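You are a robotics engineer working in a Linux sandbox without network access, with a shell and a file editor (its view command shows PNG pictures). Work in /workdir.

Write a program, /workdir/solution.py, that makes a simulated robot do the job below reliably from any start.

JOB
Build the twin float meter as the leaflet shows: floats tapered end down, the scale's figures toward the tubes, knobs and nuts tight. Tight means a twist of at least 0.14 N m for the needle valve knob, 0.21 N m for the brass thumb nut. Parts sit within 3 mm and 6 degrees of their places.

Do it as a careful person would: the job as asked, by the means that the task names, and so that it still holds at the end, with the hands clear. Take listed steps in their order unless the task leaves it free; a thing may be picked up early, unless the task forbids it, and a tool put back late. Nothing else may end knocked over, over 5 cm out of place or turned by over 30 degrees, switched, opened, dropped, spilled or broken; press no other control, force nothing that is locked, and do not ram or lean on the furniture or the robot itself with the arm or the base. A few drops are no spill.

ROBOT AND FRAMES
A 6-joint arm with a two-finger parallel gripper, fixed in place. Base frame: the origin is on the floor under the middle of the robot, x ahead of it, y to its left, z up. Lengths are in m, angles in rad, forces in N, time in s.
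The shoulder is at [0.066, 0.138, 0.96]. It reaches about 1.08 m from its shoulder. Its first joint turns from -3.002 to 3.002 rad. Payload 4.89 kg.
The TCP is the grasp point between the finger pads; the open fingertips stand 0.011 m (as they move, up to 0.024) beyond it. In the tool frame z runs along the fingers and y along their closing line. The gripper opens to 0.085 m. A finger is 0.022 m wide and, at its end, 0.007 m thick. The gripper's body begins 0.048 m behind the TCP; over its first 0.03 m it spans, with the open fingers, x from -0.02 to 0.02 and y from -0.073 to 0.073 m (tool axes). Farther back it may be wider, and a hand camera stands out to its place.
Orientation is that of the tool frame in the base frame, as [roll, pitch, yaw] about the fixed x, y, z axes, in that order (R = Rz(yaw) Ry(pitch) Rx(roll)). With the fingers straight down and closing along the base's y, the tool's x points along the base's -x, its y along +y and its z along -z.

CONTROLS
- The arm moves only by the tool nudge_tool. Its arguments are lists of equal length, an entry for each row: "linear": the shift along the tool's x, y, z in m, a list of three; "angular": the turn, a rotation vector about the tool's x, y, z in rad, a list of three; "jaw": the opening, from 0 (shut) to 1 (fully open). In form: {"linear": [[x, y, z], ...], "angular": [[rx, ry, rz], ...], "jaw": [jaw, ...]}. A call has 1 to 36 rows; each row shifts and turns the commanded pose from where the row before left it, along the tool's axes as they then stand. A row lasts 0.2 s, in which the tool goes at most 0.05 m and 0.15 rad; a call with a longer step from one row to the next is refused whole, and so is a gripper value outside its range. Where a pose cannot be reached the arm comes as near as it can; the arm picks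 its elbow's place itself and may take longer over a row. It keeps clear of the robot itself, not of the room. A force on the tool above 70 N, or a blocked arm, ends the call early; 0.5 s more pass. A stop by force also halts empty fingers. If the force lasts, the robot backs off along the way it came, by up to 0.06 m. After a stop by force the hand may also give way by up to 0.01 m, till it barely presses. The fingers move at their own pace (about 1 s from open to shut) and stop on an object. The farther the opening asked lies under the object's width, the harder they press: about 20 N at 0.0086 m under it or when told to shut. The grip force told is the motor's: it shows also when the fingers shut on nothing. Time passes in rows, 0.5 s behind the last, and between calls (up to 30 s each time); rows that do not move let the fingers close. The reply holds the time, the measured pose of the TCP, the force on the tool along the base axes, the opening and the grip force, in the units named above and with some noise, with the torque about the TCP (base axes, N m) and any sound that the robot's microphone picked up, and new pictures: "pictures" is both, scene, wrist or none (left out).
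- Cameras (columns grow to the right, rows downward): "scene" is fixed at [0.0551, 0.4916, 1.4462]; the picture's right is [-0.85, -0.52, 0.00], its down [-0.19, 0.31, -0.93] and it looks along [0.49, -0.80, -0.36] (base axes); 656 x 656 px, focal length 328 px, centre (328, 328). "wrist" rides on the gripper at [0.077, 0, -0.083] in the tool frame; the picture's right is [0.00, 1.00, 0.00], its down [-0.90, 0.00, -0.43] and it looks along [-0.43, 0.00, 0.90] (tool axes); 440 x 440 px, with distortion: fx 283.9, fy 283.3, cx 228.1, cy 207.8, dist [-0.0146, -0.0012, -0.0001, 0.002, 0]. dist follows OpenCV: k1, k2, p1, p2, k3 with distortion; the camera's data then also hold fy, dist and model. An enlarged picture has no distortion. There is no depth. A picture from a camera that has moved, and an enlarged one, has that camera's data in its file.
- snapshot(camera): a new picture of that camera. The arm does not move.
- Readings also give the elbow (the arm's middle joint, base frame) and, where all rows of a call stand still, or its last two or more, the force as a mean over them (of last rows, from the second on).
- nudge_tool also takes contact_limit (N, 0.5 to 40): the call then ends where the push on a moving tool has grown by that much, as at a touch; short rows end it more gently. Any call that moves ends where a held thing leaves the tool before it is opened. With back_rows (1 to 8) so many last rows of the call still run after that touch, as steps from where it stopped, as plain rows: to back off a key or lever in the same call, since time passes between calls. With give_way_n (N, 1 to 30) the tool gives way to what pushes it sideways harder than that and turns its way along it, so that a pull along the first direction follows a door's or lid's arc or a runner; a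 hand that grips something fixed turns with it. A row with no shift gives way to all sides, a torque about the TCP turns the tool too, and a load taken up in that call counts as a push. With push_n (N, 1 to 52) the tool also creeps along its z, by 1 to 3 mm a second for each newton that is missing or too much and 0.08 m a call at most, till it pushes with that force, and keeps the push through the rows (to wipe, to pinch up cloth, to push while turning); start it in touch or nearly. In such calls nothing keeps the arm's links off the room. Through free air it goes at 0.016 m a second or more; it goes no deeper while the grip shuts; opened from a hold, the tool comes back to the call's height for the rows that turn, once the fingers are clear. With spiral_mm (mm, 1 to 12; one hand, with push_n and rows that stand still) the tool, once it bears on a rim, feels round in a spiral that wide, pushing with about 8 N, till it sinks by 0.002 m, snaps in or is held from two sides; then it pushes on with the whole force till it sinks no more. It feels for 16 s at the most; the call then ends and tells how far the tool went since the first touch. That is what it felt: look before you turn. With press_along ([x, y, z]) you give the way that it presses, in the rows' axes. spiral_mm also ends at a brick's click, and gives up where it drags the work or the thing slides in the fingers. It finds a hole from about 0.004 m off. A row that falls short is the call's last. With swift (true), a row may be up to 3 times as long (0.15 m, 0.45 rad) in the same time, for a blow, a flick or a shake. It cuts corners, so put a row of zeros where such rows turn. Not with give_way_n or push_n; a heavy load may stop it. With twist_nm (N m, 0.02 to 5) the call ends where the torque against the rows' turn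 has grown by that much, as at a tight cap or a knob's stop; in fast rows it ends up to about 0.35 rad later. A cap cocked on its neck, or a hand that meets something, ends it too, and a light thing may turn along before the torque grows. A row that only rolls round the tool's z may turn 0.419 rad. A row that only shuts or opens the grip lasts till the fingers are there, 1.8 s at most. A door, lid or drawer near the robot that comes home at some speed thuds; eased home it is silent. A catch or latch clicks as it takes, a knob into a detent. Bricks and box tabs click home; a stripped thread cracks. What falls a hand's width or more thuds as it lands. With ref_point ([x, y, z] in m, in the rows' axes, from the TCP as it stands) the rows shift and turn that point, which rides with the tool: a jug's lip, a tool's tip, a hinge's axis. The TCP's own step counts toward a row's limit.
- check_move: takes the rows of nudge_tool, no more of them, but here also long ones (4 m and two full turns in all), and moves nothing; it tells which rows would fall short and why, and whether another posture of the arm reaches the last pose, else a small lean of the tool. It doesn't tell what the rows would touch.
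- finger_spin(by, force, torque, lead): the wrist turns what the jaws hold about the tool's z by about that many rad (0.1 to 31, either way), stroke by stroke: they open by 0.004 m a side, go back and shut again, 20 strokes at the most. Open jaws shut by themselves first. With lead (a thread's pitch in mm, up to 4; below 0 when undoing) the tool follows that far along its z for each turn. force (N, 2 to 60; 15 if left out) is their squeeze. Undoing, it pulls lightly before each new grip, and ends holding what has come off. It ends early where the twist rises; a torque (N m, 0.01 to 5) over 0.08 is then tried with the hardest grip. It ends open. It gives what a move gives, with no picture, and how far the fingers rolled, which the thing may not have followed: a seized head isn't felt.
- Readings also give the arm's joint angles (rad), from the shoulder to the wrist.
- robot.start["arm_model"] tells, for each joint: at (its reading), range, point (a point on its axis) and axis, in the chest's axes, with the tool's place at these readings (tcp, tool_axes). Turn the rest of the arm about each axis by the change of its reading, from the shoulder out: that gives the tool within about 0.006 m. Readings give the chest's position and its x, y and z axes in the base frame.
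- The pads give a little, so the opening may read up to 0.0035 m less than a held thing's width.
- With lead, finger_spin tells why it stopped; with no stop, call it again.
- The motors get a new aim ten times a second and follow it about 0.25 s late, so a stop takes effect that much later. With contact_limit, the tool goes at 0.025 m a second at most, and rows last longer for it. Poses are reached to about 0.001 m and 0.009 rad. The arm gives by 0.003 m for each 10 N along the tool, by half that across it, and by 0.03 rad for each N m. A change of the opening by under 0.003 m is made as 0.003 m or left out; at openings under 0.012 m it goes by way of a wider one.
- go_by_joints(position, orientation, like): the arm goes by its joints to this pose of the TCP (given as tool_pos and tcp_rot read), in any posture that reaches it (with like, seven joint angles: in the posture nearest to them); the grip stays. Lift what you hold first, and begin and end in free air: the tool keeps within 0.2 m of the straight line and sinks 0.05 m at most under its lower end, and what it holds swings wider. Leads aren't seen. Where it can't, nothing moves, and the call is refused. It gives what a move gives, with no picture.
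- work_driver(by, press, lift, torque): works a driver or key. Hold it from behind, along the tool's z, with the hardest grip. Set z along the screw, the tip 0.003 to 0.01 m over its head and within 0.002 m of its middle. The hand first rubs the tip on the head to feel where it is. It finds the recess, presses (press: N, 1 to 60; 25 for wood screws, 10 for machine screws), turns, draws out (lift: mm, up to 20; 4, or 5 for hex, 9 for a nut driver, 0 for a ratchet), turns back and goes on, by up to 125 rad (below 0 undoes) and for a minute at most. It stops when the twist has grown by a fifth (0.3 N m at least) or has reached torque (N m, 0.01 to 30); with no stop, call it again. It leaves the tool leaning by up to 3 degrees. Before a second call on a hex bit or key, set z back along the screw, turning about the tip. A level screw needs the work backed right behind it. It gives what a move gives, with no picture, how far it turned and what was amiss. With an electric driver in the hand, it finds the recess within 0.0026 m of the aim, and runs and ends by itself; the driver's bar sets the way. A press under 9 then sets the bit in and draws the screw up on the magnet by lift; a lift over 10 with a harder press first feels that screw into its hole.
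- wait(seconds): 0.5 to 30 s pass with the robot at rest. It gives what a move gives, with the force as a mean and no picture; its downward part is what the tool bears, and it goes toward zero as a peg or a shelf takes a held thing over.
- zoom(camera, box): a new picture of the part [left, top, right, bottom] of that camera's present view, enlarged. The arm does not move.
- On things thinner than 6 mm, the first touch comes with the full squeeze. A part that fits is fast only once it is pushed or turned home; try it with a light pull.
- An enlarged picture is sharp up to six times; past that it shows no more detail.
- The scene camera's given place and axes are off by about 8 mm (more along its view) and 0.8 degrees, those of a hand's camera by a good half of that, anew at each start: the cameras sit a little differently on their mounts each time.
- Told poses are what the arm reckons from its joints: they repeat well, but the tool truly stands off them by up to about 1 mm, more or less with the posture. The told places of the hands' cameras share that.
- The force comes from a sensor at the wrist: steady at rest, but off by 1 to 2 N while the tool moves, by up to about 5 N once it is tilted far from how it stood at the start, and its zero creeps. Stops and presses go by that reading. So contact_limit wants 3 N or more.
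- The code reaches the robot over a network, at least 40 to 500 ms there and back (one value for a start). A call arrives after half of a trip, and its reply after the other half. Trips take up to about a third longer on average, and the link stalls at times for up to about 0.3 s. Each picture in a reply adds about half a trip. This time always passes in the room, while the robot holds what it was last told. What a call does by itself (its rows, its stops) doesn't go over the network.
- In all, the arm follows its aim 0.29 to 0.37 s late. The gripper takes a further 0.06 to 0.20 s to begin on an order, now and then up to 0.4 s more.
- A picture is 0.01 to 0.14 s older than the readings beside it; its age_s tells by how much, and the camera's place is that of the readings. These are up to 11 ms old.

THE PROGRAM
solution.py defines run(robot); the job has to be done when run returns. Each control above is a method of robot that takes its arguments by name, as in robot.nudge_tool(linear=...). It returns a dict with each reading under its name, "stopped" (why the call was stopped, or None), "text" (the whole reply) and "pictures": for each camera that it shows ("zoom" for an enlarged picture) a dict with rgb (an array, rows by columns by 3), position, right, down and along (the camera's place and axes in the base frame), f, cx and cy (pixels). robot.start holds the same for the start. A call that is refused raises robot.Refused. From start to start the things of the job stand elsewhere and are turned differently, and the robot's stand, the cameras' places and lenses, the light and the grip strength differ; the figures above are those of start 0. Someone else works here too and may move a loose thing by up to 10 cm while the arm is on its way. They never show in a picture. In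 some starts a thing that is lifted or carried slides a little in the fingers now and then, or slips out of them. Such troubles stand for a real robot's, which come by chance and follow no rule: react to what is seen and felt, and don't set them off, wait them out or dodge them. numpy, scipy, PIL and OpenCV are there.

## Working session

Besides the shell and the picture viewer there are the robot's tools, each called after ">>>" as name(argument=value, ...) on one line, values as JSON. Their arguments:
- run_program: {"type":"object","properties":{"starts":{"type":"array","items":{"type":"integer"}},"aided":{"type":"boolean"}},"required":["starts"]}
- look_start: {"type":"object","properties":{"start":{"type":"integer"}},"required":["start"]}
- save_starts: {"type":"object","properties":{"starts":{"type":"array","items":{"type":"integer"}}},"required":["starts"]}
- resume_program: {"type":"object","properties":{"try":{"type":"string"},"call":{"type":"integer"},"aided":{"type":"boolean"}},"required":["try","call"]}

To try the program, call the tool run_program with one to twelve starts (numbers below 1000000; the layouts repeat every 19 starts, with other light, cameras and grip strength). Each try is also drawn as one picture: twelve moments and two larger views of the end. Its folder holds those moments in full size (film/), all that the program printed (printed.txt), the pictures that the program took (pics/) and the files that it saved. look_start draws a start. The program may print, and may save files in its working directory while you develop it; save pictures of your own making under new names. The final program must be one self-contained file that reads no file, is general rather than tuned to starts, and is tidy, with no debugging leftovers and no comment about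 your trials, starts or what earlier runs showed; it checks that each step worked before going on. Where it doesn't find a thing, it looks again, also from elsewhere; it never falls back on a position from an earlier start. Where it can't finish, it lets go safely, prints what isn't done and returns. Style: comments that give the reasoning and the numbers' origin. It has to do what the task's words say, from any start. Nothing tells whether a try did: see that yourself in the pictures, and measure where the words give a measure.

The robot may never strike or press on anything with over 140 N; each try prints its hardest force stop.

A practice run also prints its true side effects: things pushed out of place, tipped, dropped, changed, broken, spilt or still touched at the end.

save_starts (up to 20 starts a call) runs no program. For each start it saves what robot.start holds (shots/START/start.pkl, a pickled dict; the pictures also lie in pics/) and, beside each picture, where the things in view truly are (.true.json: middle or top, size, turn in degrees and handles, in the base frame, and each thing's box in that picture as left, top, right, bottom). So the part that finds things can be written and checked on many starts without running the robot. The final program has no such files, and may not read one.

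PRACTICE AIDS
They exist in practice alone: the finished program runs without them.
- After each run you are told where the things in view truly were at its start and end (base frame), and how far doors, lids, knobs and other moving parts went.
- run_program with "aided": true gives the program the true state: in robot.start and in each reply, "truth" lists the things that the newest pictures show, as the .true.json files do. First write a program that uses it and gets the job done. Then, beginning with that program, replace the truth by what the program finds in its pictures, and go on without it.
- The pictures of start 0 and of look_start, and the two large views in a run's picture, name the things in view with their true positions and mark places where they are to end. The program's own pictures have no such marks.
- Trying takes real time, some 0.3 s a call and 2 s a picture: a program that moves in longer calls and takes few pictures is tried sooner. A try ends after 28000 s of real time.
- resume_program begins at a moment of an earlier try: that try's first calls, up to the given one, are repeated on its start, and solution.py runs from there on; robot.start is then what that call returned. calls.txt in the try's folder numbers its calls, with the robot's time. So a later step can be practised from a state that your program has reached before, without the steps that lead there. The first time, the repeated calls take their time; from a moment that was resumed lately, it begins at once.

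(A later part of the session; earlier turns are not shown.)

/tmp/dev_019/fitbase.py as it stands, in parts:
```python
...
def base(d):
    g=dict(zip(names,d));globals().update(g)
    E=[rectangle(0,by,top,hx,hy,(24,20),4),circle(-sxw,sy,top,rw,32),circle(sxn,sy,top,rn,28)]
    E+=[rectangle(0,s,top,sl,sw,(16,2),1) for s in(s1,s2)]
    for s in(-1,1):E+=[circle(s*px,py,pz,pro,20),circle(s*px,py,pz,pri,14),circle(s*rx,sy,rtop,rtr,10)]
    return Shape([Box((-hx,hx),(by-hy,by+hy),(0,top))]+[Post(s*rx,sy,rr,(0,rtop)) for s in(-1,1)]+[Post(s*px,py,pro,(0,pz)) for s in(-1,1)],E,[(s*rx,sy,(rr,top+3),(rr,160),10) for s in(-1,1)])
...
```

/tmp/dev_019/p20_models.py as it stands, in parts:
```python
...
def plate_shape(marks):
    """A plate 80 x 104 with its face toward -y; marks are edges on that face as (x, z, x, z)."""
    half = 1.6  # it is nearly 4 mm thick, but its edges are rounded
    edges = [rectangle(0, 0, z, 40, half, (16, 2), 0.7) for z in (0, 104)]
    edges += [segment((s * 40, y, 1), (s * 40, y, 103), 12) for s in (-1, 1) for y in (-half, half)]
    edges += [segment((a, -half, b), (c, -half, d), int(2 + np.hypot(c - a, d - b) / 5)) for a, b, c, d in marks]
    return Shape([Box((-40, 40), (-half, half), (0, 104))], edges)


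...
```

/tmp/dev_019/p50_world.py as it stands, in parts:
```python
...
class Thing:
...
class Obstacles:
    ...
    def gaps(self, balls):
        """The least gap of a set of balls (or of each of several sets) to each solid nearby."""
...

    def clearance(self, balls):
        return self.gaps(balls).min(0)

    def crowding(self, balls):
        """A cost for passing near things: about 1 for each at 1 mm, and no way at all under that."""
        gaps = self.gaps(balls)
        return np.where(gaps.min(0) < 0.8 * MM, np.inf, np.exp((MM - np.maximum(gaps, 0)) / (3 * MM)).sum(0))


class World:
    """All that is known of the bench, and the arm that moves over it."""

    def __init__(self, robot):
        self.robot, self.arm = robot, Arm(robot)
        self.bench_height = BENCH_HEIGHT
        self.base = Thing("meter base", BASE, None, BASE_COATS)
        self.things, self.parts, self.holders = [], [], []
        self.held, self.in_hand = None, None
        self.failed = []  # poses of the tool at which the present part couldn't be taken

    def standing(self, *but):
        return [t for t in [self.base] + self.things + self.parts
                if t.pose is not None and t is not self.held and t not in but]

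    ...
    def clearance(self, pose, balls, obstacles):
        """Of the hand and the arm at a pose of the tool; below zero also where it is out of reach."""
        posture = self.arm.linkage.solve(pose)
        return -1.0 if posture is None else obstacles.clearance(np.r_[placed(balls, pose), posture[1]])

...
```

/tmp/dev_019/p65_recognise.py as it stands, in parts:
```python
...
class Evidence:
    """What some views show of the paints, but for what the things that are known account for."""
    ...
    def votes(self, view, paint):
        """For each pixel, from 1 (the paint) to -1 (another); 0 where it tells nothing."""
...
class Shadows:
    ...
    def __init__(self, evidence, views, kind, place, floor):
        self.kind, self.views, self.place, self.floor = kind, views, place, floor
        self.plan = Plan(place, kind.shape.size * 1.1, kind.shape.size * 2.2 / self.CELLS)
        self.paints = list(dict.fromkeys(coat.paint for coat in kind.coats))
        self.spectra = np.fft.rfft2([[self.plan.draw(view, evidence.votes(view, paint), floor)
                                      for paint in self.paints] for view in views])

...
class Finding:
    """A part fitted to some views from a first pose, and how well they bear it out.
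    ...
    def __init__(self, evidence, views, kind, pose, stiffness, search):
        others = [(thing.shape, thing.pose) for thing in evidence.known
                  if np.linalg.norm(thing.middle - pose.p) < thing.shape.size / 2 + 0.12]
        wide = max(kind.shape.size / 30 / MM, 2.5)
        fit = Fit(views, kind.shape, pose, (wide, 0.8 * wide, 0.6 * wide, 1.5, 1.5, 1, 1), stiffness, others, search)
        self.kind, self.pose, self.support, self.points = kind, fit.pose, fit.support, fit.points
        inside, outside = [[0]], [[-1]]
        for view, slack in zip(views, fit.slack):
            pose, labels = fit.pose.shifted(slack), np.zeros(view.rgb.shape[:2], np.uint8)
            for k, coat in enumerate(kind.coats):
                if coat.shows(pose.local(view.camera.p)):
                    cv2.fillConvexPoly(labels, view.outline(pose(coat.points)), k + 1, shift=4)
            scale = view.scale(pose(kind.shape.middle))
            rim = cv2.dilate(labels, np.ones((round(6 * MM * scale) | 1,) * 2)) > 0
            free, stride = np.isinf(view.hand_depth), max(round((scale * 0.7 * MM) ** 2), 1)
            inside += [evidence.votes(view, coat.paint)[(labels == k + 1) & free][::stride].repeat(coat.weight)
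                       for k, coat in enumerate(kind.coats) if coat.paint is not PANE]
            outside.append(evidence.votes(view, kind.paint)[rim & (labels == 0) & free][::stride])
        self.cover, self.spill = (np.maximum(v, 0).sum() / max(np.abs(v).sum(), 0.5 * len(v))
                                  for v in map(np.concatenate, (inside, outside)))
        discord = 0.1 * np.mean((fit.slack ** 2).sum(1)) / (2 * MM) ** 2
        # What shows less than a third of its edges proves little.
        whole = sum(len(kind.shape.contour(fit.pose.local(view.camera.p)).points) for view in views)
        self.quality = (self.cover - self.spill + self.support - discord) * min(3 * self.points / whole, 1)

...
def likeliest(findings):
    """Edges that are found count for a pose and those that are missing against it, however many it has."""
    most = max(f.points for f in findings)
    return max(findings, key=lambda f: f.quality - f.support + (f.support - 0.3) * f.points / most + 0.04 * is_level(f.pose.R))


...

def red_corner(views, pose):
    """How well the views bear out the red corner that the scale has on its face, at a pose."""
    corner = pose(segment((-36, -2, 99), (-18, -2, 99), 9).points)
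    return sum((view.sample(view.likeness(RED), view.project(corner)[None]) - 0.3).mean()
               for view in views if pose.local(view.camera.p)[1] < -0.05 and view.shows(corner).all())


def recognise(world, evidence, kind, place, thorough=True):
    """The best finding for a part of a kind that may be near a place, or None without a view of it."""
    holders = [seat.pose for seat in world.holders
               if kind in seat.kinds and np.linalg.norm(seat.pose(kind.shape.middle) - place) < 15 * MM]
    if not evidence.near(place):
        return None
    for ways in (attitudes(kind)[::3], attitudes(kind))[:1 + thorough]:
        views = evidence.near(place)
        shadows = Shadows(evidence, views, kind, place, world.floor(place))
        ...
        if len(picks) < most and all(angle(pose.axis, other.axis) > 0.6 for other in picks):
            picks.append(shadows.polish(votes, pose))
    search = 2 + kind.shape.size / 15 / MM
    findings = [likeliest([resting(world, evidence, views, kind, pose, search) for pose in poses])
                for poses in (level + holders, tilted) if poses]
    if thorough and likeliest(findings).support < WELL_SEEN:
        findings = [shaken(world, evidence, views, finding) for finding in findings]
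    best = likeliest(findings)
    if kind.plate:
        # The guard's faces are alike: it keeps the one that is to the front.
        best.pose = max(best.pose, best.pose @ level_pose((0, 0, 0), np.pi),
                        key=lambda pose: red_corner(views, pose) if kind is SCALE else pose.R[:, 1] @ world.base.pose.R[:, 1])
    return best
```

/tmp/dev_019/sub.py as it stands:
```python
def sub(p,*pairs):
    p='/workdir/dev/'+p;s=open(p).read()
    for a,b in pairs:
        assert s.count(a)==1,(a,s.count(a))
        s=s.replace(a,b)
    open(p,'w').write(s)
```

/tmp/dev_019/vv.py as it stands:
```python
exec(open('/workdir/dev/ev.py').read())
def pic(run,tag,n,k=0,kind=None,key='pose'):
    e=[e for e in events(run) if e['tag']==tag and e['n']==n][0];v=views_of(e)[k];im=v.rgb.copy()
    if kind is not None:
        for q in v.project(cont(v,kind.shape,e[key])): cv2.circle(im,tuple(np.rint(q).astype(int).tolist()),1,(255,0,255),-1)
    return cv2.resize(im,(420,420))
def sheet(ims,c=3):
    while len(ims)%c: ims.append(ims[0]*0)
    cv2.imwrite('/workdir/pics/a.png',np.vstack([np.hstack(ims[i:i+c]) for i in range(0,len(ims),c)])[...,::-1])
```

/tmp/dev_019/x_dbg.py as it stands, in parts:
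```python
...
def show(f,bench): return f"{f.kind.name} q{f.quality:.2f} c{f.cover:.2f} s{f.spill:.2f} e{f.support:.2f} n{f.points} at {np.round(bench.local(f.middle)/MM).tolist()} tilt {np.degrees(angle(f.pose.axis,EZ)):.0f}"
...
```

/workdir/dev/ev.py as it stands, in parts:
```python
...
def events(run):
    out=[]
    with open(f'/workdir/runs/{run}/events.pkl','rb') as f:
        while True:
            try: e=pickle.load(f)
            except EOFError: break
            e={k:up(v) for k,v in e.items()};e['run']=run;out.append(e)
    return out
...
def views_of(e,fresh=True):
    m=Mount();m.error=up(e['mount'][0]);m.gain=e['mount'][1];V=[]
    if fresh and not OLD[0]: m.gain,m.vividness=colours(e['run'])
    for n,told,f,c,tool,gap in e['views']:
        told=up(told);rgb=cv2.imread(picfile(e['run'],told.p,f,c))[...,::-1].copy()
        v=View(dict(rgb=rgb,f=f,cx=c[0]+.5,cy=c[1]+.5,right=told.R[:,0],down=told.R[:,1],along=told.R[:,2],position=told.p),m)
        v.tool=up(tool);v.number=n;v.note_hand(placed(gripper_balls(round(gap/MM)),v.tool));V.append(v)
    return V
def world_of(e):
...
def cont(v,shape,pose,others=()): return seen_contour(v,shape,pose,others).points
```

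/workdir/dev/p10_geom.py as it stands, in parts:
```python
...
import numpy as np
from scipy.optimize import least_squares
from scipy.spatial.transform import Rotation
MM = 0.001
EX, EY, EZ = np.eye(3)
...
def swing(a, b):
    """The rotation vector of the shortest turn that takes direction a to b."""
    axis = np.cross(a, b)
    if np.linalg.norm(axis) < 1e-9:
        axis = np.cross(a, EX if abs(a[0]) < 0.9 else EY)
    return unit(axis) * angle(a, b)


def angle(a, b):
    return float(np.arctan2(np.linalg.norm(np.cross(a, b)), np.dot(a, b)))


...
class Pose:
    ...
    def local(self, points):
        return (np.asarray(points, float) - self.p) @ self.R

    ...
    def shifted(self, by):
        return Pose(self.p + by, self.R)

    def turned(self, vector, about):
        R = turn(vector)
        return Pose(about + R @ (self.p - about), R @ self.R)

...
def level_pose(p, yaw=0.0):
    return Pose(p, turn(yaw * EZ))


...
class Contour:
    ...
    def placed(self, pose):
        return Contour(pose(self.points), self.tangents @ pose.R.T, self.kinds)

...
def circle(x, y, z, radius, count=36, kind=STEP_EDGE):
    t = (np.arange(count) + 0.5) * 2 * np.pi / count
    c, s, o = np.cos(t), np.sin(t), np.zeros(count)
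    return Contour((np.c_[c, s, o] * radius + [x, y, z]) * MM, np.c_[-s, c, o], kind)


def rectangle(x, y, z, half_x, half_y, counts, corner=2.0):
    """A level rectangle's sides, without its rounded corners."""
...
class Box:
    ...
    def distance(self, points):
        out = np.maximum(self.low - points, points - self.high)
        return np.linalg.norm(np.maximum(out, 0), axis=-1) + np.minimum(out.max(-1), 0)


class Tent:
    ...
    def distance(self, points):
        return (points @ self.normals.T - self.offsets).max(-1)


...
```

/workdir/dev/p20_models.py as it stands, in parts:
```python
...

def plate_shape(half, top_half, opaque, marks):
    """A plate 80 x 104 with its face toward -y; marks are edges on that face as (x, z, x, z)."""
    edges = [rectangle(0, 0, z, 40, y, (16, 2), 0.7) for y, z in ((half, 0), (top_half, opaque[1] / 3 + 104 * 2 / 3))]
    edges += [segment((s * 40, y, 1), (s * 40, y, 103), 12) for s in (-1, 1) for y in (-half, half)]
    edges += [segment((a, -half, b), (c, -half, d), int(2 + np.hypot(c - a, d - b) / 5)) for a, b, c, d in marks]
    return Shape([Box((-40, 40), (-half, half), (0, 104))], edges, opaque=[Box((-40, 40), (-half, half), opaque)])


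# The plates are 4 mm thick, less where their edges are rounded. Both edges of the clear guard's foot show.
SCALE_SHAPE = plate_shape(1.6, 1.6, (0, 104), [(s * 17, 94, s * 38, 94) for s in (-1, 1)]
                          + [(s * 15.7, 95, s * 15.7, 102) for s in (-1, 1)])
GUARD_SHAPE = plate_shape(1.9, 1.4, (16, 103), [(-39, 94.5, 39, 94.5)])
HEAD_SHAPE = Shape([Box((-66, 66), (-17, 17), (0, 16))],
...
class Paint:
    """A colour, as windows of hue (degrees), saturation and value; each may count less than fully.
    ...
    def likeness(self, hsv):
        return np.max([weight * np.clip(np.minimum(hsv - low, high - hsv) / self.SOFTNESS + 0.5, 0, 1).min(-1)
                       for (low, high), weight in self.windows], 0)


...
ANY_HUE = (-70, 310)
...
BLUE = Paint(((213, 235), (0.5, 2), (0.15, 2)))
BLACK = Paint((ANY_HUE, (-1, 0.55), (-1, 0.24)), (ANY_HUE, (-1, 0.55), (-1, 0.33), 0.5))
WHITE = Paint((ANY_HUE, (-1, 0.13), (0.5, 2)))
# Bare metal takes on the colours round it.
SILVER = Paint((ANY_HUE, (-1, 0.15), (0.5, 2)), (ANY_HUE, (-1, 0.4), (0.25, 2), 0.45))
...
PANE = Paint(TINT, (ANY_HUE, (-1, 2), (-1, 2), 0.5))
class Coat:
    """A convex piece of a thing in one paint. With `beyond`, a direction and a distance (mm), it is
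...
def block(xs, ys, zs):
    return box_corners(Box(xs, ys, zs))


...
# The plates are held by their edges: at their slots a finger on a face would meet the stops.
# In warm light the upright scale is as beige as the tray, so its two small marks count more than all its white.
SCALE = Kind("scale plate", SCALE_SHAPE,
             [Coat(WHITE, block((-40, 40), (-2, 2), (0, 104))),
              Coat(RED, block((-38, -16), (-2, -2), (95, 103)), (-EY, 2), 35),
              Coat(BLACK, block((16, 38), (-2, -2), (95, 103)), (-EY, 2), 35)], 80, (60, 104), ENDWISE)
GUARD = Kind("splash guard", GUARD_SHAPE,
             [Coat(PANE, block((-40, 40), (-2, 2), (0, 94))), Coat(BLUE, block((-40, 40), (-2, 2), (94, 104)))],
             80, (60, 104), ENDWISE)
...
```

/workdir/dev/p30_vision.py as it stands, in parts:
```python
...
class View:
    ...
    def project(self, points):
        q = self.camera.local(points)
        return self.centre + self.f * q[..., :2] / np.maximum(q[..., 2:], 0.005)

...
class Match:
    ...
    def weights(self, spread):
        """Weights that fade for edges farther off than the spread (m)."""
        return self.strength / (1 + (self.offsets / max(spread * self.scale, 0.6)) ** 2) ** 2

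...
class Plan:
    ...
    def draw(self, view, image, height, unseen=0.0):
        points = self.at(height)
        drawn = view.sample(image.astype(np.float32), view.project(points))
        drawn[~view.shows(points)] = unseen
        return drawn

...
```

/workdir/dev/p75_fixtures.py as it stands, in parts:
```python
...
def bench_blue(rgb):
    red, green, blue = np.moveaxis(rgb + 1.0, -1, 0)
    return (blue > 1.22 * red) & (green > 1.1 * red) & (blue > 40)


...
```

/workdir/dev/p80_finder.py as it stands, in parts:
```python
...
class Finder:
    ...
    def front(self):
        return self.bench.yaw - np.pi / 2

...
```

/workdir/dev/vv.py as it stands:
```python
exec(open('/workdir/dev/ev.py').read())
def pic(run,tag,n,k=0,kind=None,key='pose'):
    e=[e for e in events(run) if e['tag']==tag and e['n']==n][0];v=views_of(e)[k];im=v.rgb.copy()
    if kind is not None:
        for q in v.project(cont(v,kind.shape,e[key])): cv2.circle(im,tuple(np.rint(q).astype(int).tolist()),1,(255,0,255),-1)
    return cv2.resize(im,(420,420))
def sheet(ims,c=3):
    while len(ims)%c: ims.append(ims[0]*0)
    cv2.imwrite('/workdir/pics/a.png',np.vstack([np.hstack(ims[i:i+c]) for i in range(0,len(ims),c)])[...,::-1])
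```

View /workdir/pics/a.png

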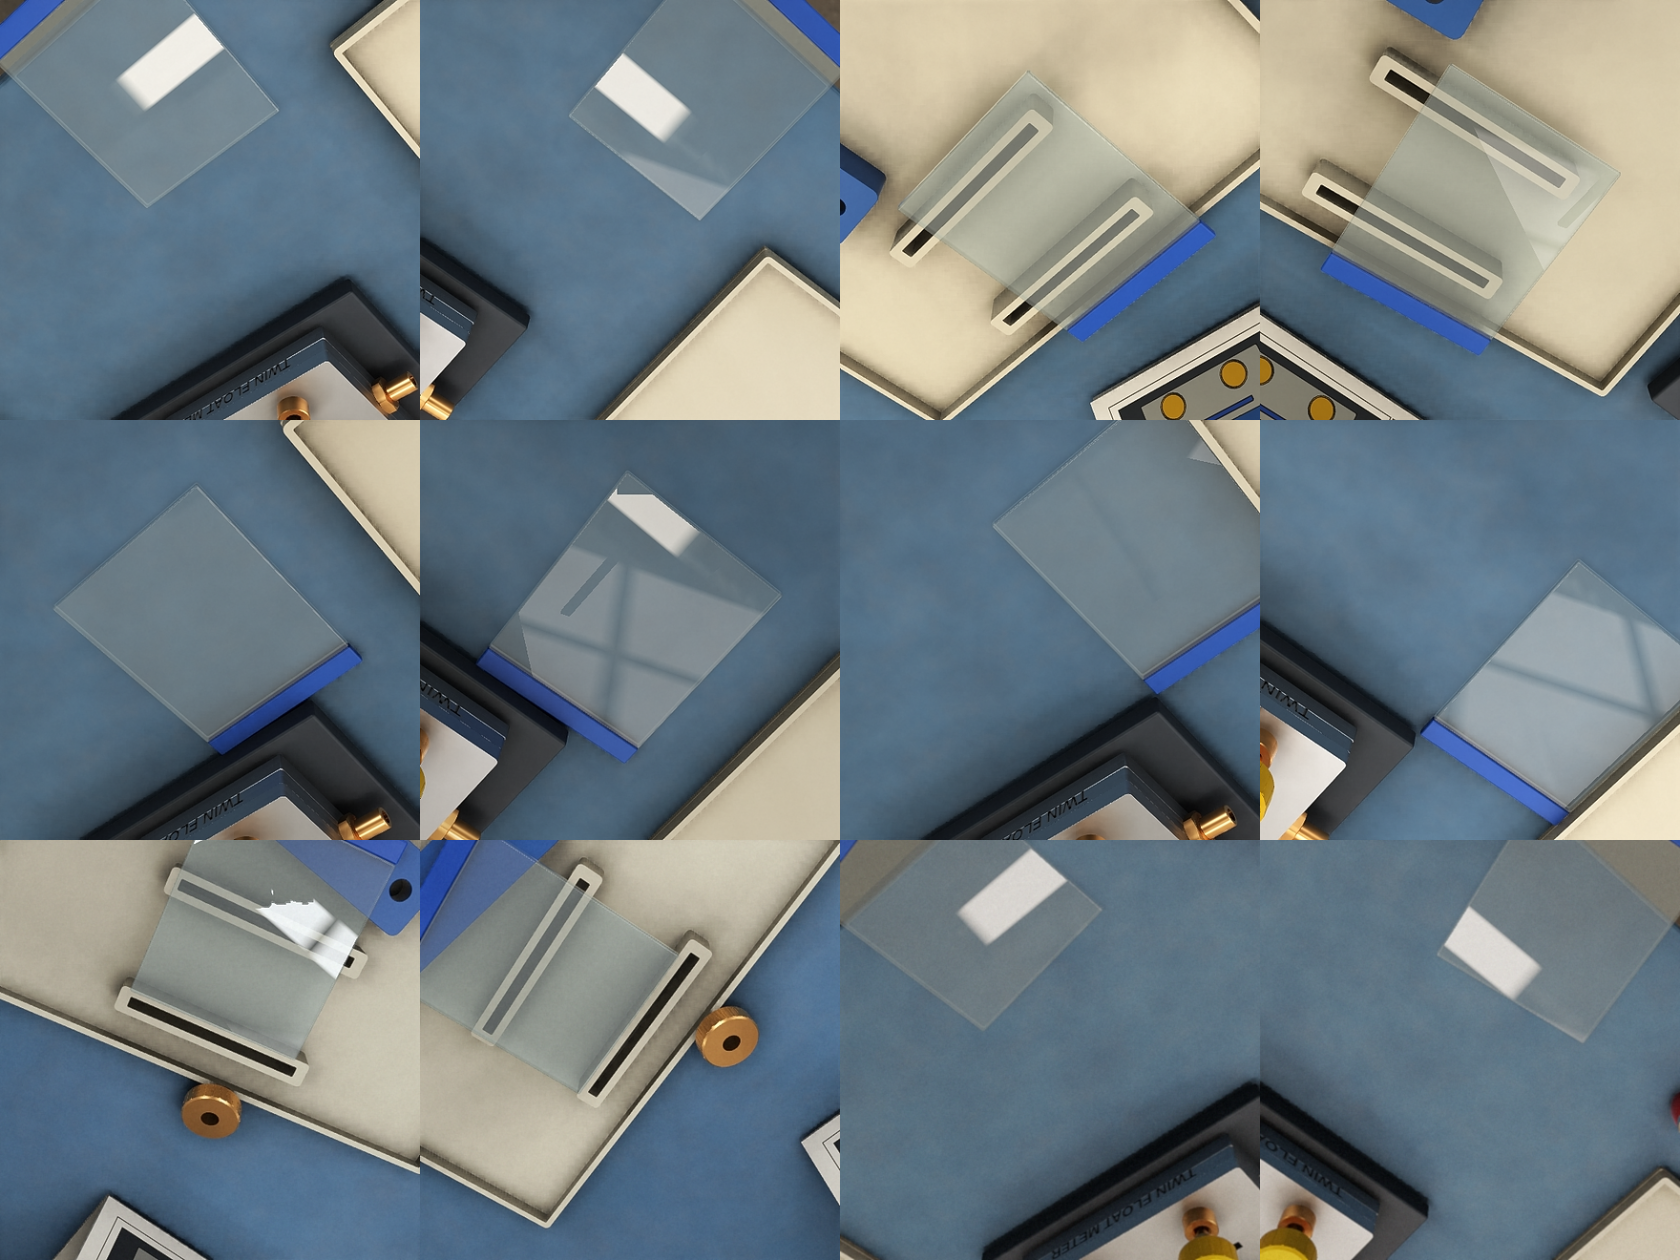

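```bash
cd /workdir; rm -rf /tmp/dev_020; cp -r dev /tmp/dev_020; cat > /tmp/e.py <<'E'
exec(open('/workdir/dev/sub.py').read())
sub('p10_geom.py',("import least_squares","import least_squares, linprog"))
sub('p20_models.py',
('''def plate_shape(half, top_half, opaque, marks):''','''def plate_shape(half, opaque, marks):'''),
('''for y, z in ((half, 0), (top_half, opaque[1] / 3 + 104 * 2 / 3))]''','''for z in (0, 104)]'''),
('''[rectangle(0, 0, z, 40, y, (16, 2), 0.7) for''','''[rectangle(0, 0, z, 40, half, (16, 2), 0.7) for'''),
('''plate_shape(1.6, 1.6, (0, 104)''','''plate_shape(1.6, (0, 104)'''),
('''plate_shape(1.9, 1.4, (16, 103), [(-39, 94.5, 39, 94.5)])''','''plate_shape(1.85, (16, 104), [(-39, 94.3, 39, 94.3)])'''),
('''WHITE = Paint((ANY_HUE, (-1, 0.13), (0.5, 2)))
''','''# In the light that a tray throws back, white is as beige as the tray, so beige doesn't speak against it.
WHITE = Paint((ANY_HUE, (-1, 0.13), (0.5, 2)), ((15, 75), (-1, 0.36), (0.25, 2), 0.5))
'''),
('''# In warm light the upright scale is as beige as the tray, so its two small marks count more than all its white.
''','''# Their small marks are surer signs than their faces, so they are given as much weight.
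'''),
('''Coat(BLUE, block((-40, 40), (-2, 2), (94, 104)))],''','''Coat(BLUE, block((-40, 40), (-2, 2), (94, 104)), weight=10)],'''))
sub('p65_recognise.py',
('''        self.paints = list(dict.fromkeys(coat.paint for coat in kind.coats))
        self.spectra = np.fft.rfft2([[self.plan.draw(view, evidence.votes(view, paint), floor)
''','''        weights = {coat.paint: coat.weight for coat in kind.coats}
        self.paints = list(weights)
        self.spectra = np.fft.rfft2([[weights[paint] * self.plan.draw(view, evidence.votes(view, paint), floor)
'''),
('''for k, coat in enumerate(kind.coats) if coat.paint is not PANE]''','''for k, coat in enumerate(kind.coats)]'''),
('''def red_corner(''','''def bedded(world, kind, pose):
    """The pose in which a plate would lie on what is under it: on the lowest plane that clears it all."""
    middle, up = pose(kind.shape.middle), pose.R[:, 1] * np.sign(pose.R[2, 1])
    points = pose(np.array(list(itertools.product(range(-38, 39, 4), [0], range(2, 103, 4)))) * MM)
    terms = np.c_[(middle - points)[:, :2], np.ones(len(points))]
    plane = linprog((0, 0, 1), -terms, -world.obstacles().tops(points), bounds=(None, None)).x
    return pose.turned(swing(up, np.r_[plane[:2], 1]), middle).shifted((plane[2] + 2 * MM - middle[2]) * EZ)


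def toppled(world, evidence, views, finding):
    """A plate may lie or lean on anything. Its top shows best, so it is tried in all poses round that."""
    kind, obstacles = finding.kind, world.obstacles()
    balls = Thing(kind.name, kind.shape).balls() * [1, 1, 1, 0.5]

    def fitted(pose):
        return Finding(evidence, views, kind, pose, (0, 0, 0, 0, 0, 0), 4)

    def touches(pose, within):
        return abs(obstacles.clearance(placed(balls, pose))) < within

    pose = fitted(finding.pose).pose
    poses = [pose.turned(a * pose.R[:, 0], pose((0, 0, 99 * MM))) for a in np.arange(0, 2 * np.pi, 0.1)]
    findings = [fitted(pose) for pose in poses if touches(pose, 7 * MM)] + [finding]
    best = likeliest([f for f in findings if touches(f.pose, 4 * MM)] or findings)
    if abs(best.pose.R[2, 1]) > 0.85:
        # What it lies on tells its slope better than the pictures do.
        pose = bedded(world, kind, best.pose)
        if np.linalg.norm(pose(kind.hull) - best.pose(kind.hull), axis=1).max() < 8 * MM:
            return Finding(evidence, views, kind, pose, (0, 0, 1e5, 1e7, 1e7, 0), 4)
    return best


def red_corner('''),
('''def recognise(world''','''def facing(world, views, kind, pose):
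    """Of the poses in which a plate has the same outline, the one that it is taken to have."""
    if kind is GUARD:
        # Its faces are alike: the one that is to the front, or else on top, counts as its front.
        return max(pose, pose @ level_pose((0, 0, 0), np.pi), key=lambda p: p.R[:, 1] @ (world.base.pose.R[:, 1] - EZ))
    # Where no mark shows, it has turned the least since it was last seen.
    poses = [pose] + [pose.turned(np.pi * axis, pose(kind.shape.middle)) for axis in pose.R.T]
    return max(poses, key=lambda p: red_corner(views, p) + 0.02 * np.trace(p.R @ world.attitude.T))


def recognise(world'''),
('''    if kind.plate:
        # The guard's faces are alike: it keeps the one that is to the front.
        best.pose = max(best.pose, best.pose @ level_pose((0, 0, 0), np.pi),
                        key=lambda pose: red_corner(views, pose) if kind is SCALE else pose.R[:, 1] @ world.base.pose.R[:, 1])
    return best''','''    if kind.plate:
        in_holder = any(np.linalg.norm(best.pose.p - pose.p) < 3 * MM and angle(best.pose.axis, EZ) < 0.06 for pose in holders)
        if thorough and not in_holder:
            best = toppled(world, evidence, views, best)
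        best.pose = facing(world, views, kind, best.pose)
    return best'''))
sub('p50_world.py',
('''    def clearance(self, balls):
        return self.gaps(balls).min(0)
''','''    def clearance(self, balls):
        return self.gaps(balls).min(0)

    def tops(self, points):
        """How high the things reach that stand under or over some points."""
        tops = np.full(len(points), self.bench_height)
        for (solid, pose), low, high in zip(self.solids, self.low, self.high):
            inside = solid.distance(pose.local(points * [1, 1, 0] + (low + high) / 2 * EZ)) <= 0
            tops[inside] = np.maximum(tops[inside], high[2] - self.FAR)
        return tops
'''),
('''        self.held, self.in_hand = None, None
''','''        self.held, self.in_hand = None, None
        self.attitude = np.eye(3)  # in which the present part was last seen
'''))
E
python3 /tmp/e.py; cat > dev/y2.py <<'E'
exec(open('/workdir/dev/vv.py').read())
TR={'019_start12':{541:(-79,-215,2,90),621:(219,50,22,90),623:(219,50,22,90),657:(219,50,22,90),659:(219,50,22,90),677:(-80,-122,2,90),679:(-80,-122,2,90),690:(-78,-121,2,90),692:(-78,-121,2,90),697:(-78,-121,2,90),699:(-78,-121,2,90),710:(-131,-121,2,90),715:(-131,-121,2,90),726:(-92,-121,2,90),728:(-92,-121,2,90),739:(-51,-120,2,90),741:(-51,-120,2,90),753:(-6,-120,2,90),755:(-6,-120,2,90),766:(-5,-118,2,90),768:(-5,-118,2,90)},
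'019_start4':{507:(-49,-117,9,82),525:(-60,-158,2,90),586:(269,-39,56,0)},
'019_start6':{615:(183,24,56,7),617:(183,24,56,7),724:(251,36,56,3),726:(251,36,56,3),736:(251,37,56,4),738:(251,37,56,4),750:(251,37,56,4),976:(-39,-230,2,90)},
'019_start8':{511:(274,46,56,0),903:(291,-9,22,90)}}
for run in sys.argv[1:] or TR:
    print(run)
    for e in events(run):
        if e['tag']=='inspect' and e['n'] in TR[run]:
            w=world_of(e);w.attitude=w.base.pose.R;V=views_of(e);k=KINDS[e['kinds'][0]];t0=time.time()
            f=recognise(w,Evidence(V,w.standing()),k,e['place']);T=TR[run][e['n']]
            err=np.linalg.norm(w.base.pose.local(f.middle)/MM-T[:3]);print('  ',e['n'],len(V),show(f,w.base.pose),'face',(-f.pose.R[:,1]@w.base.pose.R).round(1),T,'OK' if err<3 and abs(np.degrees(angle(f.pose.axis,EZ))-T[3])<2 else 'BAD',round(time.time()-t0,1),flush=True)
E
export OMP_NUM_THREADS=1; (python3 dev/y2.py 019_start12 > /tmp/o1 2>&1 &  python3 dev/y2.py 019_start4 019_start6 019_start8 > /tmp/o2 2>&1; wait); cat /tmp/o1 /tmp/o2
```

```text
019_start12
   541 2 splash guard q1.00 c0.72 s0.00 e0.28 n157 at [-79.0, -215.0, 2.0] tilt 90 face [-0. -0.  1.] (-79, -215, 2, 90) OK 3.8
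   621 2 splash guard q1.47 c0.86 s0.03 e0.64 n82 at [206.0, 137.0, 45.0] tilt 126 face [ 0.1 -0.6  0.8] (219, 50, 22, 90) BAD 5.7
   623 3 splash guard q1.36 c0.87 s0.00 e0.49 n307 at [219.0, 50.0, 22.0] tilt 90 face [-0. -0.  1.] (219, 50, 22, 90) OK 8.9
   657 2 splash guard q1.11 c0.99 s0.14 e0.26 n92 at [251.0, 91.0, 65.0] tilt 132 face [ 0.3 -0.9 -0.3] (219, 50, 22, 90) BAD 5.9
   659 3 splash guard q1.00 c0.84 s0.07 e0.23 n124 at [226.0, 103.0, 64.0] tilt 162 face [ 0.3 -0.9 -0. ] (219, 50, 22, 90) BAD 9.6
   677 2 splash guard q1.31 c0.96 s0.10 e0.45 n170 at [-76.0, -104.0, 45.0] tilt 143 face [-0.  -0.8 -0.6] (-80, -122, 2, 90) BAD 5.9
   679 3 splash guard q1.20 c0.79 s0.00 e0.41 n267 at [-80.0, -123.0, 2.0] tilt 90 face [-0. -0.  1.] (-80, -122, 2, 90) OK 9.0
   690 2 splash guard q1.29 c0.82 s0.00 e0.47 n209 at [-78.0, -121.0, 2.0] tilt 90 face [-0. -0.  1.] (-78, -121, 2, 90) OK 4.4
   692 3 splash guard q1.25 c0.80 s0.00 e0.45 n207 at [-78.0, -121.0, 2.0] tilt 90 face [-0. -0.  1.] (-78, -121, 2, 90) OK 6.7
   697 2 splash guard q1.52 c0.87 s0.05 e0.69 n95 at [-77.0, -122.0, 2.0] tilt 90 face [-0. -0.  1.] (-78, -121, 2, 90) OK 5.5
   699 3 splash guard q1.37 c0.83 s0.02 e0.57 n192 at [-78.0, -122.0, 2.0] tilt 90 face [-0. -0.  1.] (-78, -121, 2, 90) OK 6.4
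   710 2 splash guard q1.35 c0.80 s0.01 e0.56 n95 at [-133.0, -27.0, 4.0] tilt 92 face [ 0. -0.  1.] (-131, -121, 2, 90) BAD 4.3
   715 2 splash guard q1.45 c0.83 s0.08 e0.70 n92 at [-130.0, -122.0, 4.0] tilt 88 face [ 0.1 -0.   1. ] (-131, -121, 2, 90) BAD 5.5
   726 2 splash guard q1.27 c0.83 s0.00 e0.45 n155 at [-93.0, -121.0, 2.0] tilt 90 face [-0. -0.  1.] (-92, -121, 2, 90) OK 3.3
   728 3 splash guard q1.29 c0.96 s0.02 e0.35 n314 at [-93.0, -109.0, 37.0] tilt 132 face [-0.   0.7  0.7] (-92, -121, 2, 90) BAD 6.4
   739 2 splash guard q1.47 c0.94 s0.00 e0.53 n55 at [-31.0, -99.0, 57.0] tilt 153 face [ 0.1 -0.9 -0.4] (-51, -120, 2, 90) BAD 2.7
   741 3 splash guard q1.14 c0.78 s0.00 e0.37 n222 at [-51.0, -120.0, 2.0] tilt 90 face [-0. -0.  1.] (-51, -120, 2, 90) OK 5.6
   753 2 splash guard q1.58 c0.81 s0.00 e0.78 n138 at [-6.0, -120.0, 1.0] tilt 90 face [0. 0. 1.] (-6, -120, 2, 90) OK 4.3
   755 3 splash guard q1.49 c0.78 s0.01 e0.72 n220 at [-6.0, -119.0, 1.0] tilt 90 face [0. 0. 1.] (-6, -120, 2, 90) OK 7.2
   766 2 splash guard q1.09 c0.75 s0.05 e0.39 n79 at [-18.0, -38.0, 36.0] tilt 133 face [ 0.5 -0.6  0.6] (-5, -118, 2, 90) BAD 3.1
   768 3 splash guard q1.35 c0.77 s0.01 e0.60 n286 at [-5.0, -117.0, 0.0] tilt 90 face [0. 0. 1.] (-5, -118, 2, 90) OK 6.9
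019_start4
   507 2 scale plate q1.53 c0.94 s0.00 e0.58 n176 at [-48.0, -117.0, 9.0] tilt 82 face [ 0.  -0.1  1. ] (-49, -117, 9, 82) OK 6.4
   525 2 scale plate q1.52 c0.93 s0.00 e0.59 n181 at [-60.0, -159.0, 2.0] tilt 90 face [-0. -0.  1.] (-60, -158, 2, 90) OK 6.2
   586 2 splash guard q1.49 c0.84 s0.00 e0.65 n133 at [269.0, -40.0, 56.0] tilt 0 face [-0.1 -1.  -0. ] (269, -39, 56, 0) OK 4.1
019_start6
   615 2 scale plate q1.41 c0.90 s0.01 e0.52 n194 at [182.0, 24.0, 56.0] tilt 7 face [ 0.  -1.   0.1] (183, 24, 56, 7) OK 8.8
   617 3 scale plate q1.45 c0.91 s0.01 e0.56 n293 at [182.0, 24.0, 56.0] tilt 7 face [ 0.  -1.   0.1] (183, 24, 56, 7) OK 12.9
   724 2 splash guard q1.32 c0.77 s0.00 e0.55 n168 at [248.0, 39.0, 55.0] tilt 1 face [ 0.1 -1.   0. ] (251, 36, 56, 3) BAD 5.0
   726 3 splash guard q1.32 c0.81 s0.00 e0.51 n242 at [249.0, 39.0, 56.0] tilt 0 face [ 0.1 -1.  -0. ] (251, 36, 56, 3) BAD 6.7
   736 2 splash guard q1.34 c0.78 s0.00 e0.57 n168 at [248.0, 40.0, 55.0] tilt 1 face [ 0.1 -1.   0. ] (251, 37, 56, 4) BAD 3.7
   738 3 splash guard q1.35 c0.81 s0.00 e0.54 n242 at [249.0, 40.0, 56.0] tilt 0 face [ 0.1 -1.  -0. ] (251, 37, 56, 4) BAD 6.2
   750 3 splash guard q1.35 c0.81 s0.00 e0.54 n242 at [249.0, 40.0, 56.0] tilt 0 face [ 0.1 -1.  -0. ] (251, 37, 56, 4) BAD 7.3
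   976 2 splash guard q0.79 c0.28 s0.00 e0.51 n114 at [-38.0, -236.0, 16.0] tilt 106 face [ 0.2 -0.3  1. ] (-39, -230, 2, 90) BAD 3.4
019_start8
   511 2 splash guard q1.42 c0.97 s0.00 e0.46 n176 at [270.0, 58.0, 57.0] tilt 13 face [ 0.3 -0.9 -0.2] (274, 46, 56, 0) BAD 3.1
   903 2 splash guard q1.52 c0.91 s0.00 e0.61 n119 at [291.0, -6.0, 12.0] tilt 105 face [ 0.1 -0.2  1. ] (291, -9, 22, 90) BAD 3.0
```

```bash
cd /workdir; cat > dev/y3.py <<'E'
exec(open('/workdir/dev/vv.py').read())
ims=[]
for a in sys.argv[1:]:
    run,n=a.split(':');e=[e for e in events(run) if e['tag']=='inspect' and e['n']==int(n)][0]
    w=world_of(e);w.attitude=w.base.pose.R;V=views_of(e);k=KINDS[e['kinds'][0]]
    f=recognise(w,Evidence(V,w.standing()),k,e['place']);print(a,show(f,w.base.pose))
    for v in V[-2:]:
        im=v.rgb.copy()
        for q in v.project(cont(v,k.shape,f.pose)): cv2.circle(im,tuple(np.rint(q).astype(int).tolist()),1,(255,0,255),-1)
        ims.append(cv2.resize(im,(420,420)))
sheet(ims,4)
E
OMP_NUM_THREADS=1 python3 dev/y3.py 019_start12:659 019_start12:728 019_start12:710 019_start6:726 019_start8:511 019_start12:677
```

```text
019_start12:659 splash guard q1.00 c0.84 s0.07 e0.23 n124 at [226.0, 103.0, 64.0] tilt 162
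019_start12:728 splash guard q1.29 c0.96 s0.02 e0.35 n314 at [-93.0, -109.0, 37.0] tilt 132
019_start12:710 splash guard q1.35 c0.80 s0.01 e0.56 n95 at [-133.0, -27.0, 4.0] tilt 92
019_start6:726 splash guard q1.32 c0.81 s0.00 e0.51 n242 at [249.0, 39.0, 56.0] tilt 0
019_start8:511 splash guard q1.42 c0.97 s0.00 e0.46 n176 at [270.0, 58.0, 57.0] tilt 13
019_start12:677 splash guard q1.31 c0.96 s0.10 e0.45 n170 at [-76.0, -104.0, 45.0] tilt 143
```

View /workdir/pics/a.png

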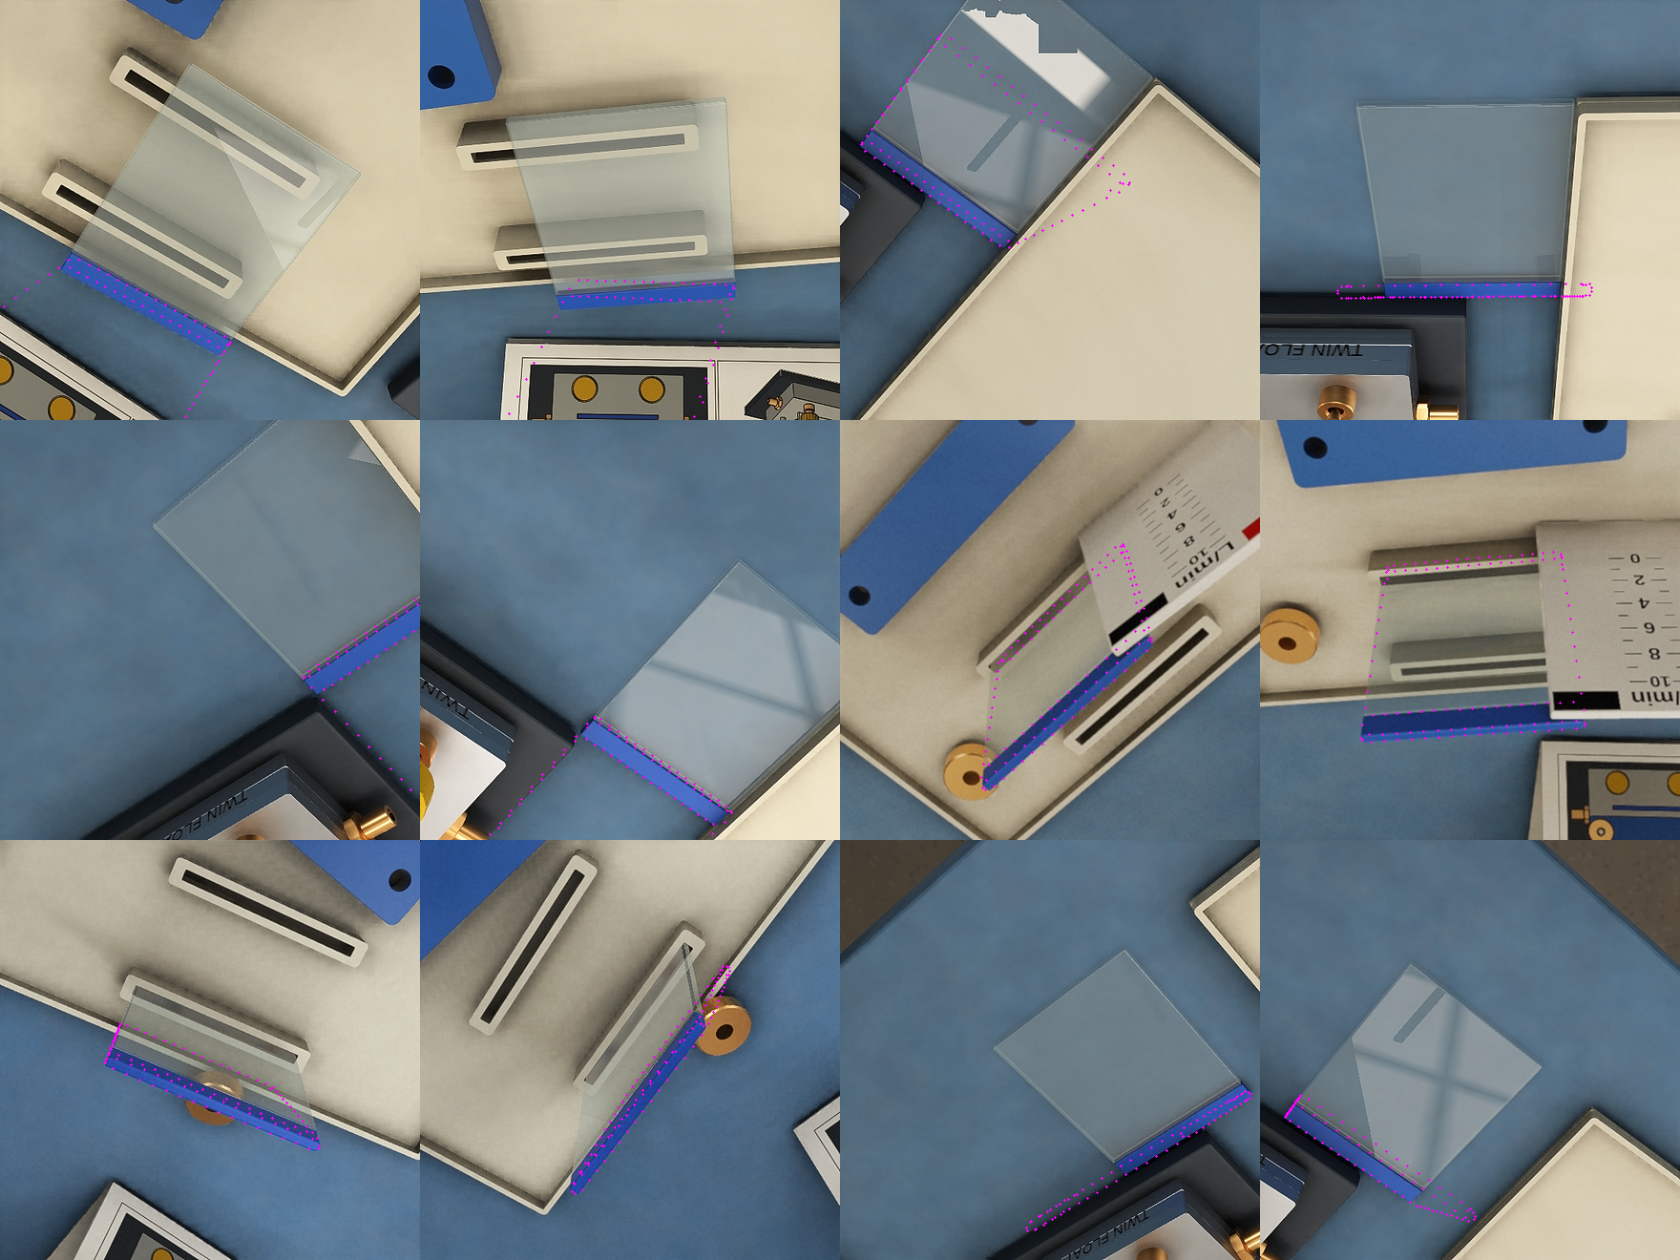

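```bash
cd /workdir; cat > /tmp/a.py <<'E'
exec(open('/workdir/dev/vv.py').read())
ims=[]
for run,n,k in (('019_start12',659,0),('019_start12',728,1),('019_start12',677,0),('019_start12',677,1),('019_start6',976,0),('019_start8',903,0),('019_start8',511,0),('019_start6',726,2)):
    e=[e for e in events(run) if e['tag']=='inspect' and e['n']==n][0];v=views_of(e)[k]
    L=v.likeness(PANE);B=v.likeness(BLUE)
    ims+=[cv2.resize(v.rgb,(330,330)),cv2.resize(np.dstack([L*255,L*255,np.maximum(B,L)*255]).astype(np.uint8),(330,330))]
sheet(ims,4)
E
OMP_NUM_THREADS=1 python3 /tmp/a.py
```

```text
(no output)
```

View /workdir/pics/a.png

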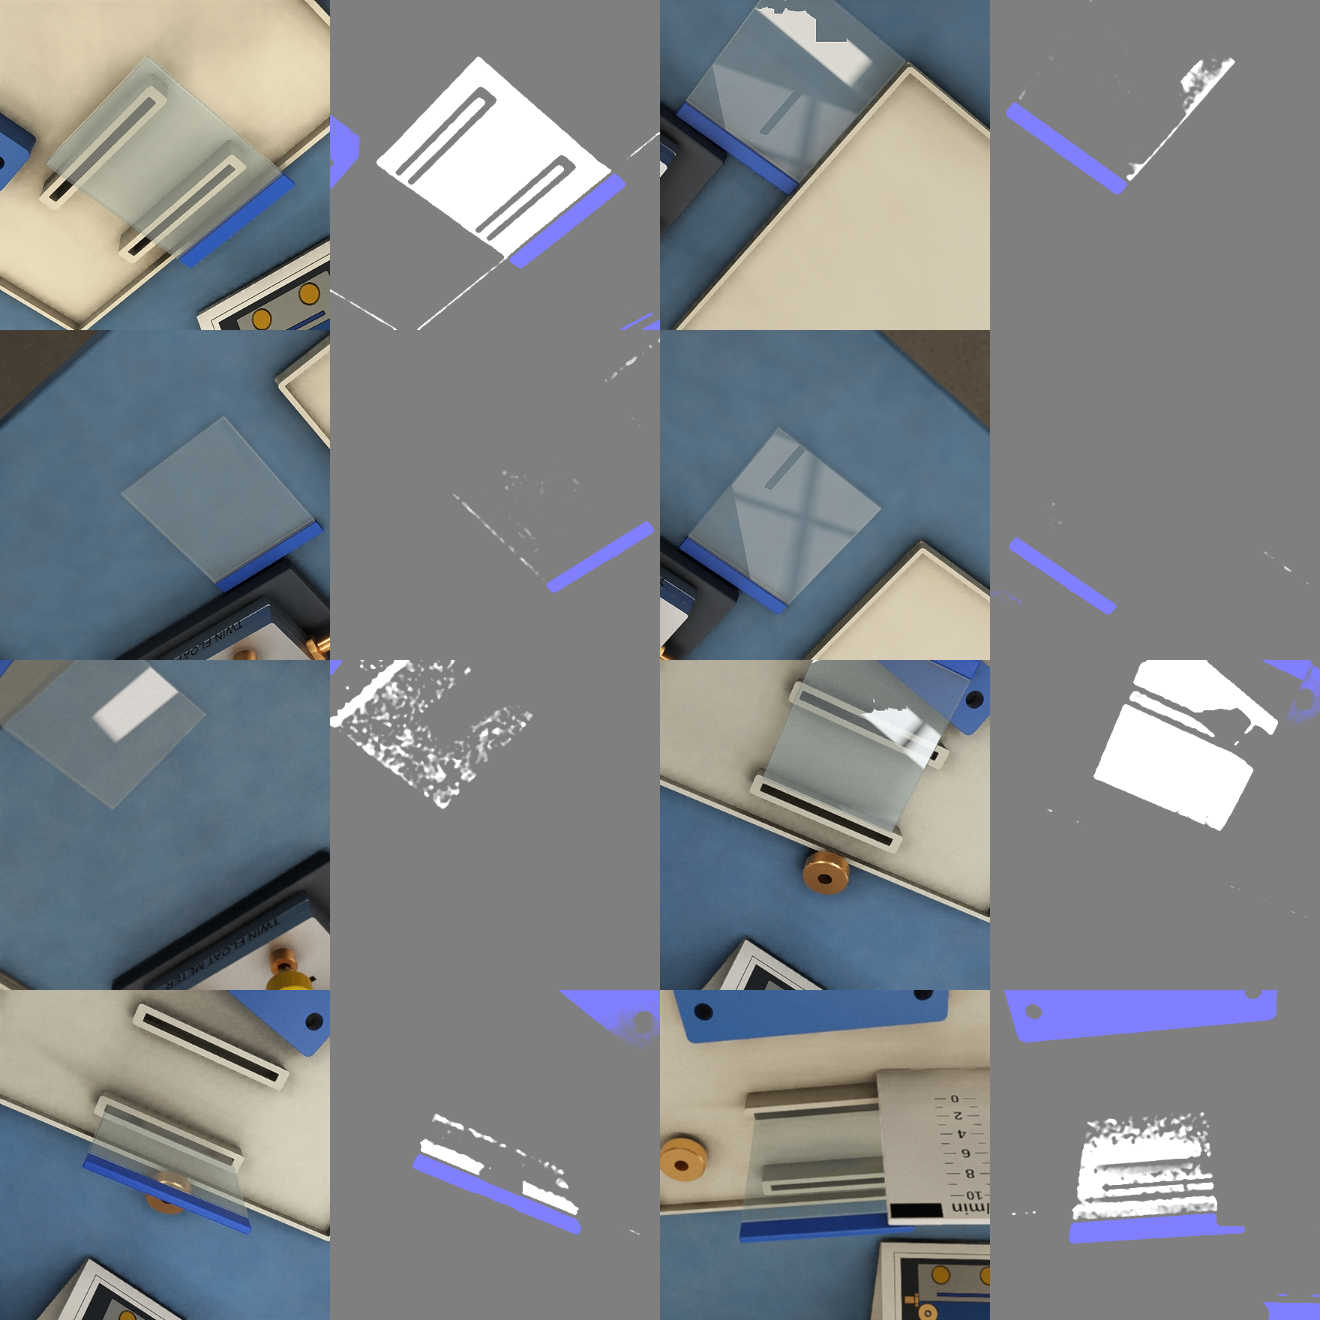

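```bash
cd /workdir; cat > /tmp/a.py <<'E'
exec(open('/workdir/dev/vv.py').read())
for run,n,k,pp,bp in (('019_start12',677,0,(220,160),(80,200)),('019_start12',677,1,(60,190),(60,100)),('019_start12',677,1,(130,180),(260,190)),('019_start12',728,1,(60,60),(20,200)),('019_start6',976,0,(90,100),(200,150)),('019_start8',511,0,(110,150),(100,250)),('019_start6',726,2,(140,215),(140,290))):
    e=[e for e in events(run) if e['tag']=='inspect' and e['n']==n][0];v=views_of(e)[k];v.likeness(PANE);s=440/330
    f=lambda p:v.hsv[int(p[1]*s)-4:int(p[1]*s)+5,int(p[0]*s)-4:int(p[0]*s)+5].reshape(-1,3)
    print(run,n,'pane',f(pp).mean(0).round(2),f(pp).std(0).round(2),'bench',f(bp).mean(0).round(2),f(bp).std(0).round(2))
# spread of the bench's colours
for run in ['019_start12','019_start4','019_start6','019_start8','019_start0','019_start10','017_start1','017_start3','017_start5','017_start9']:
    S=[]
    for e in events(run):
        if e['tag']=='survey' or e['tag']=='inspect':
            for v in views_of(e)[::3]:
                v.likeness(PANE);m=cv2.erode(bench_blue(v.rgb).astype(np.uint8),np.ones((15,15)))>0;h=v.hsv[m][::40];S.append(h[h[:,1]<0.5])
        if len(S)>25: break
    S=np.concatenate(S);print(run,np.percentile(S,[1,5,50,95],0).T.round(2).tolist())
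E
OMP_NUM_THREADS=1 python3 /tmp/a.py
```

```text
019_start12 677 pane [207.06   0.23   0.46] [0.29 0.   0.  ] bench [208.82   0.38   0.42] [0.28 0.01 0.  ]
019_start12 677 pane [206.38   0.22   0.45] [0.54 0.   0.  ] bench [209.72   0.36   0.44] [0.31 0.   0.  ]
019_start12 677 pane [2.0752e+02 1.8000e-01 5.0000e-01] [0.76 0.02 0.02] bench [209.6    0.37   0.43] [0.27 0.01 0.01]
019_start12 728 pane [206.04   0.21   0.45] [0.29 0.01 0.  ] bench [2.304e+02 6.000e-02 2.100e-01] [2.65 0.   0.  ]
019_start6 976 pane [2.0629e+02 2.0000e-01 4.3000e-01] [1.24 0.   0.  ] bench [208.04   0.38   0.44] [0.26 0.   0.  ]
019_start8 511 pane [45.14  0.16  0.39] [2.54 0.01 0.03] bench [208.88   0.35   0.43] [0.75 0.01 0.  ]
019_start6 726 pane [115.55   0.14   0.44] [6.492e+01 6.000e-02 6.000e-02] bench [208.32   0.39   0.41] [0.57 0.01 0.  ]
019_start12 [[206.52, 207.26, 208.9, 210.63], [0.32, 0.33, 0.37, 0.4], [0.23, 0.29, 0.43, 0.49]]
019_start4 [[206.51, 207.29, 209.02, 210.7], [0.31, 0.33, 0.37, 0.4], [0.27, 0.32, 0.44, 0.53]]
019_start6 [[205.37, 206.0, 207.95, 210.32], [0.32, 0.33, 0.37, 0.41], [0.26, 0.34, 0.44, 0.49]]
019_start8 [[207.3, 207.91, 209.2, 210.53], [0.32, 0.34, 0.37, 0.4], [0.25, 0.35, 0.44, 0.52]]
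019_start0 [[206.69, 207.55, 209.18, 210.77], [0.32, 0.34, 0.37, 0.4], [0.28, 0.33, 0.46, 0.53]]
019_start10 [[204.76, 205.41, 207.75, 210.96], [0.31, 0.33, 0.37, 0.41], [0.27, 0.33, 0.45, 0.5]]
017_start1 [[207.16, 207.68, 208.95, 210.23], [0.32, 0.34, 0.37, 0.4], [0.25, 0.32, 0.42, 0.52]]
017_start3 [[206.12, 207.0, 208.96, 210.92], [0.32, 0.34, 0.38, 0.4], [0.26, 0.31, 0.43, 0.53]]
017_start5 [[207.04, 207.64, 208.92, 210.14], [0.32, 0.34, 0.37, 0.4], [0.27, 0.33, 0.44, 0.55]]
017_start9 [[206.19, 206.76, 208.11, 209.47], [0.32, 0.34, 0.37, 0.4], [0.28, 0.32, 0.42, 0.54]]
```

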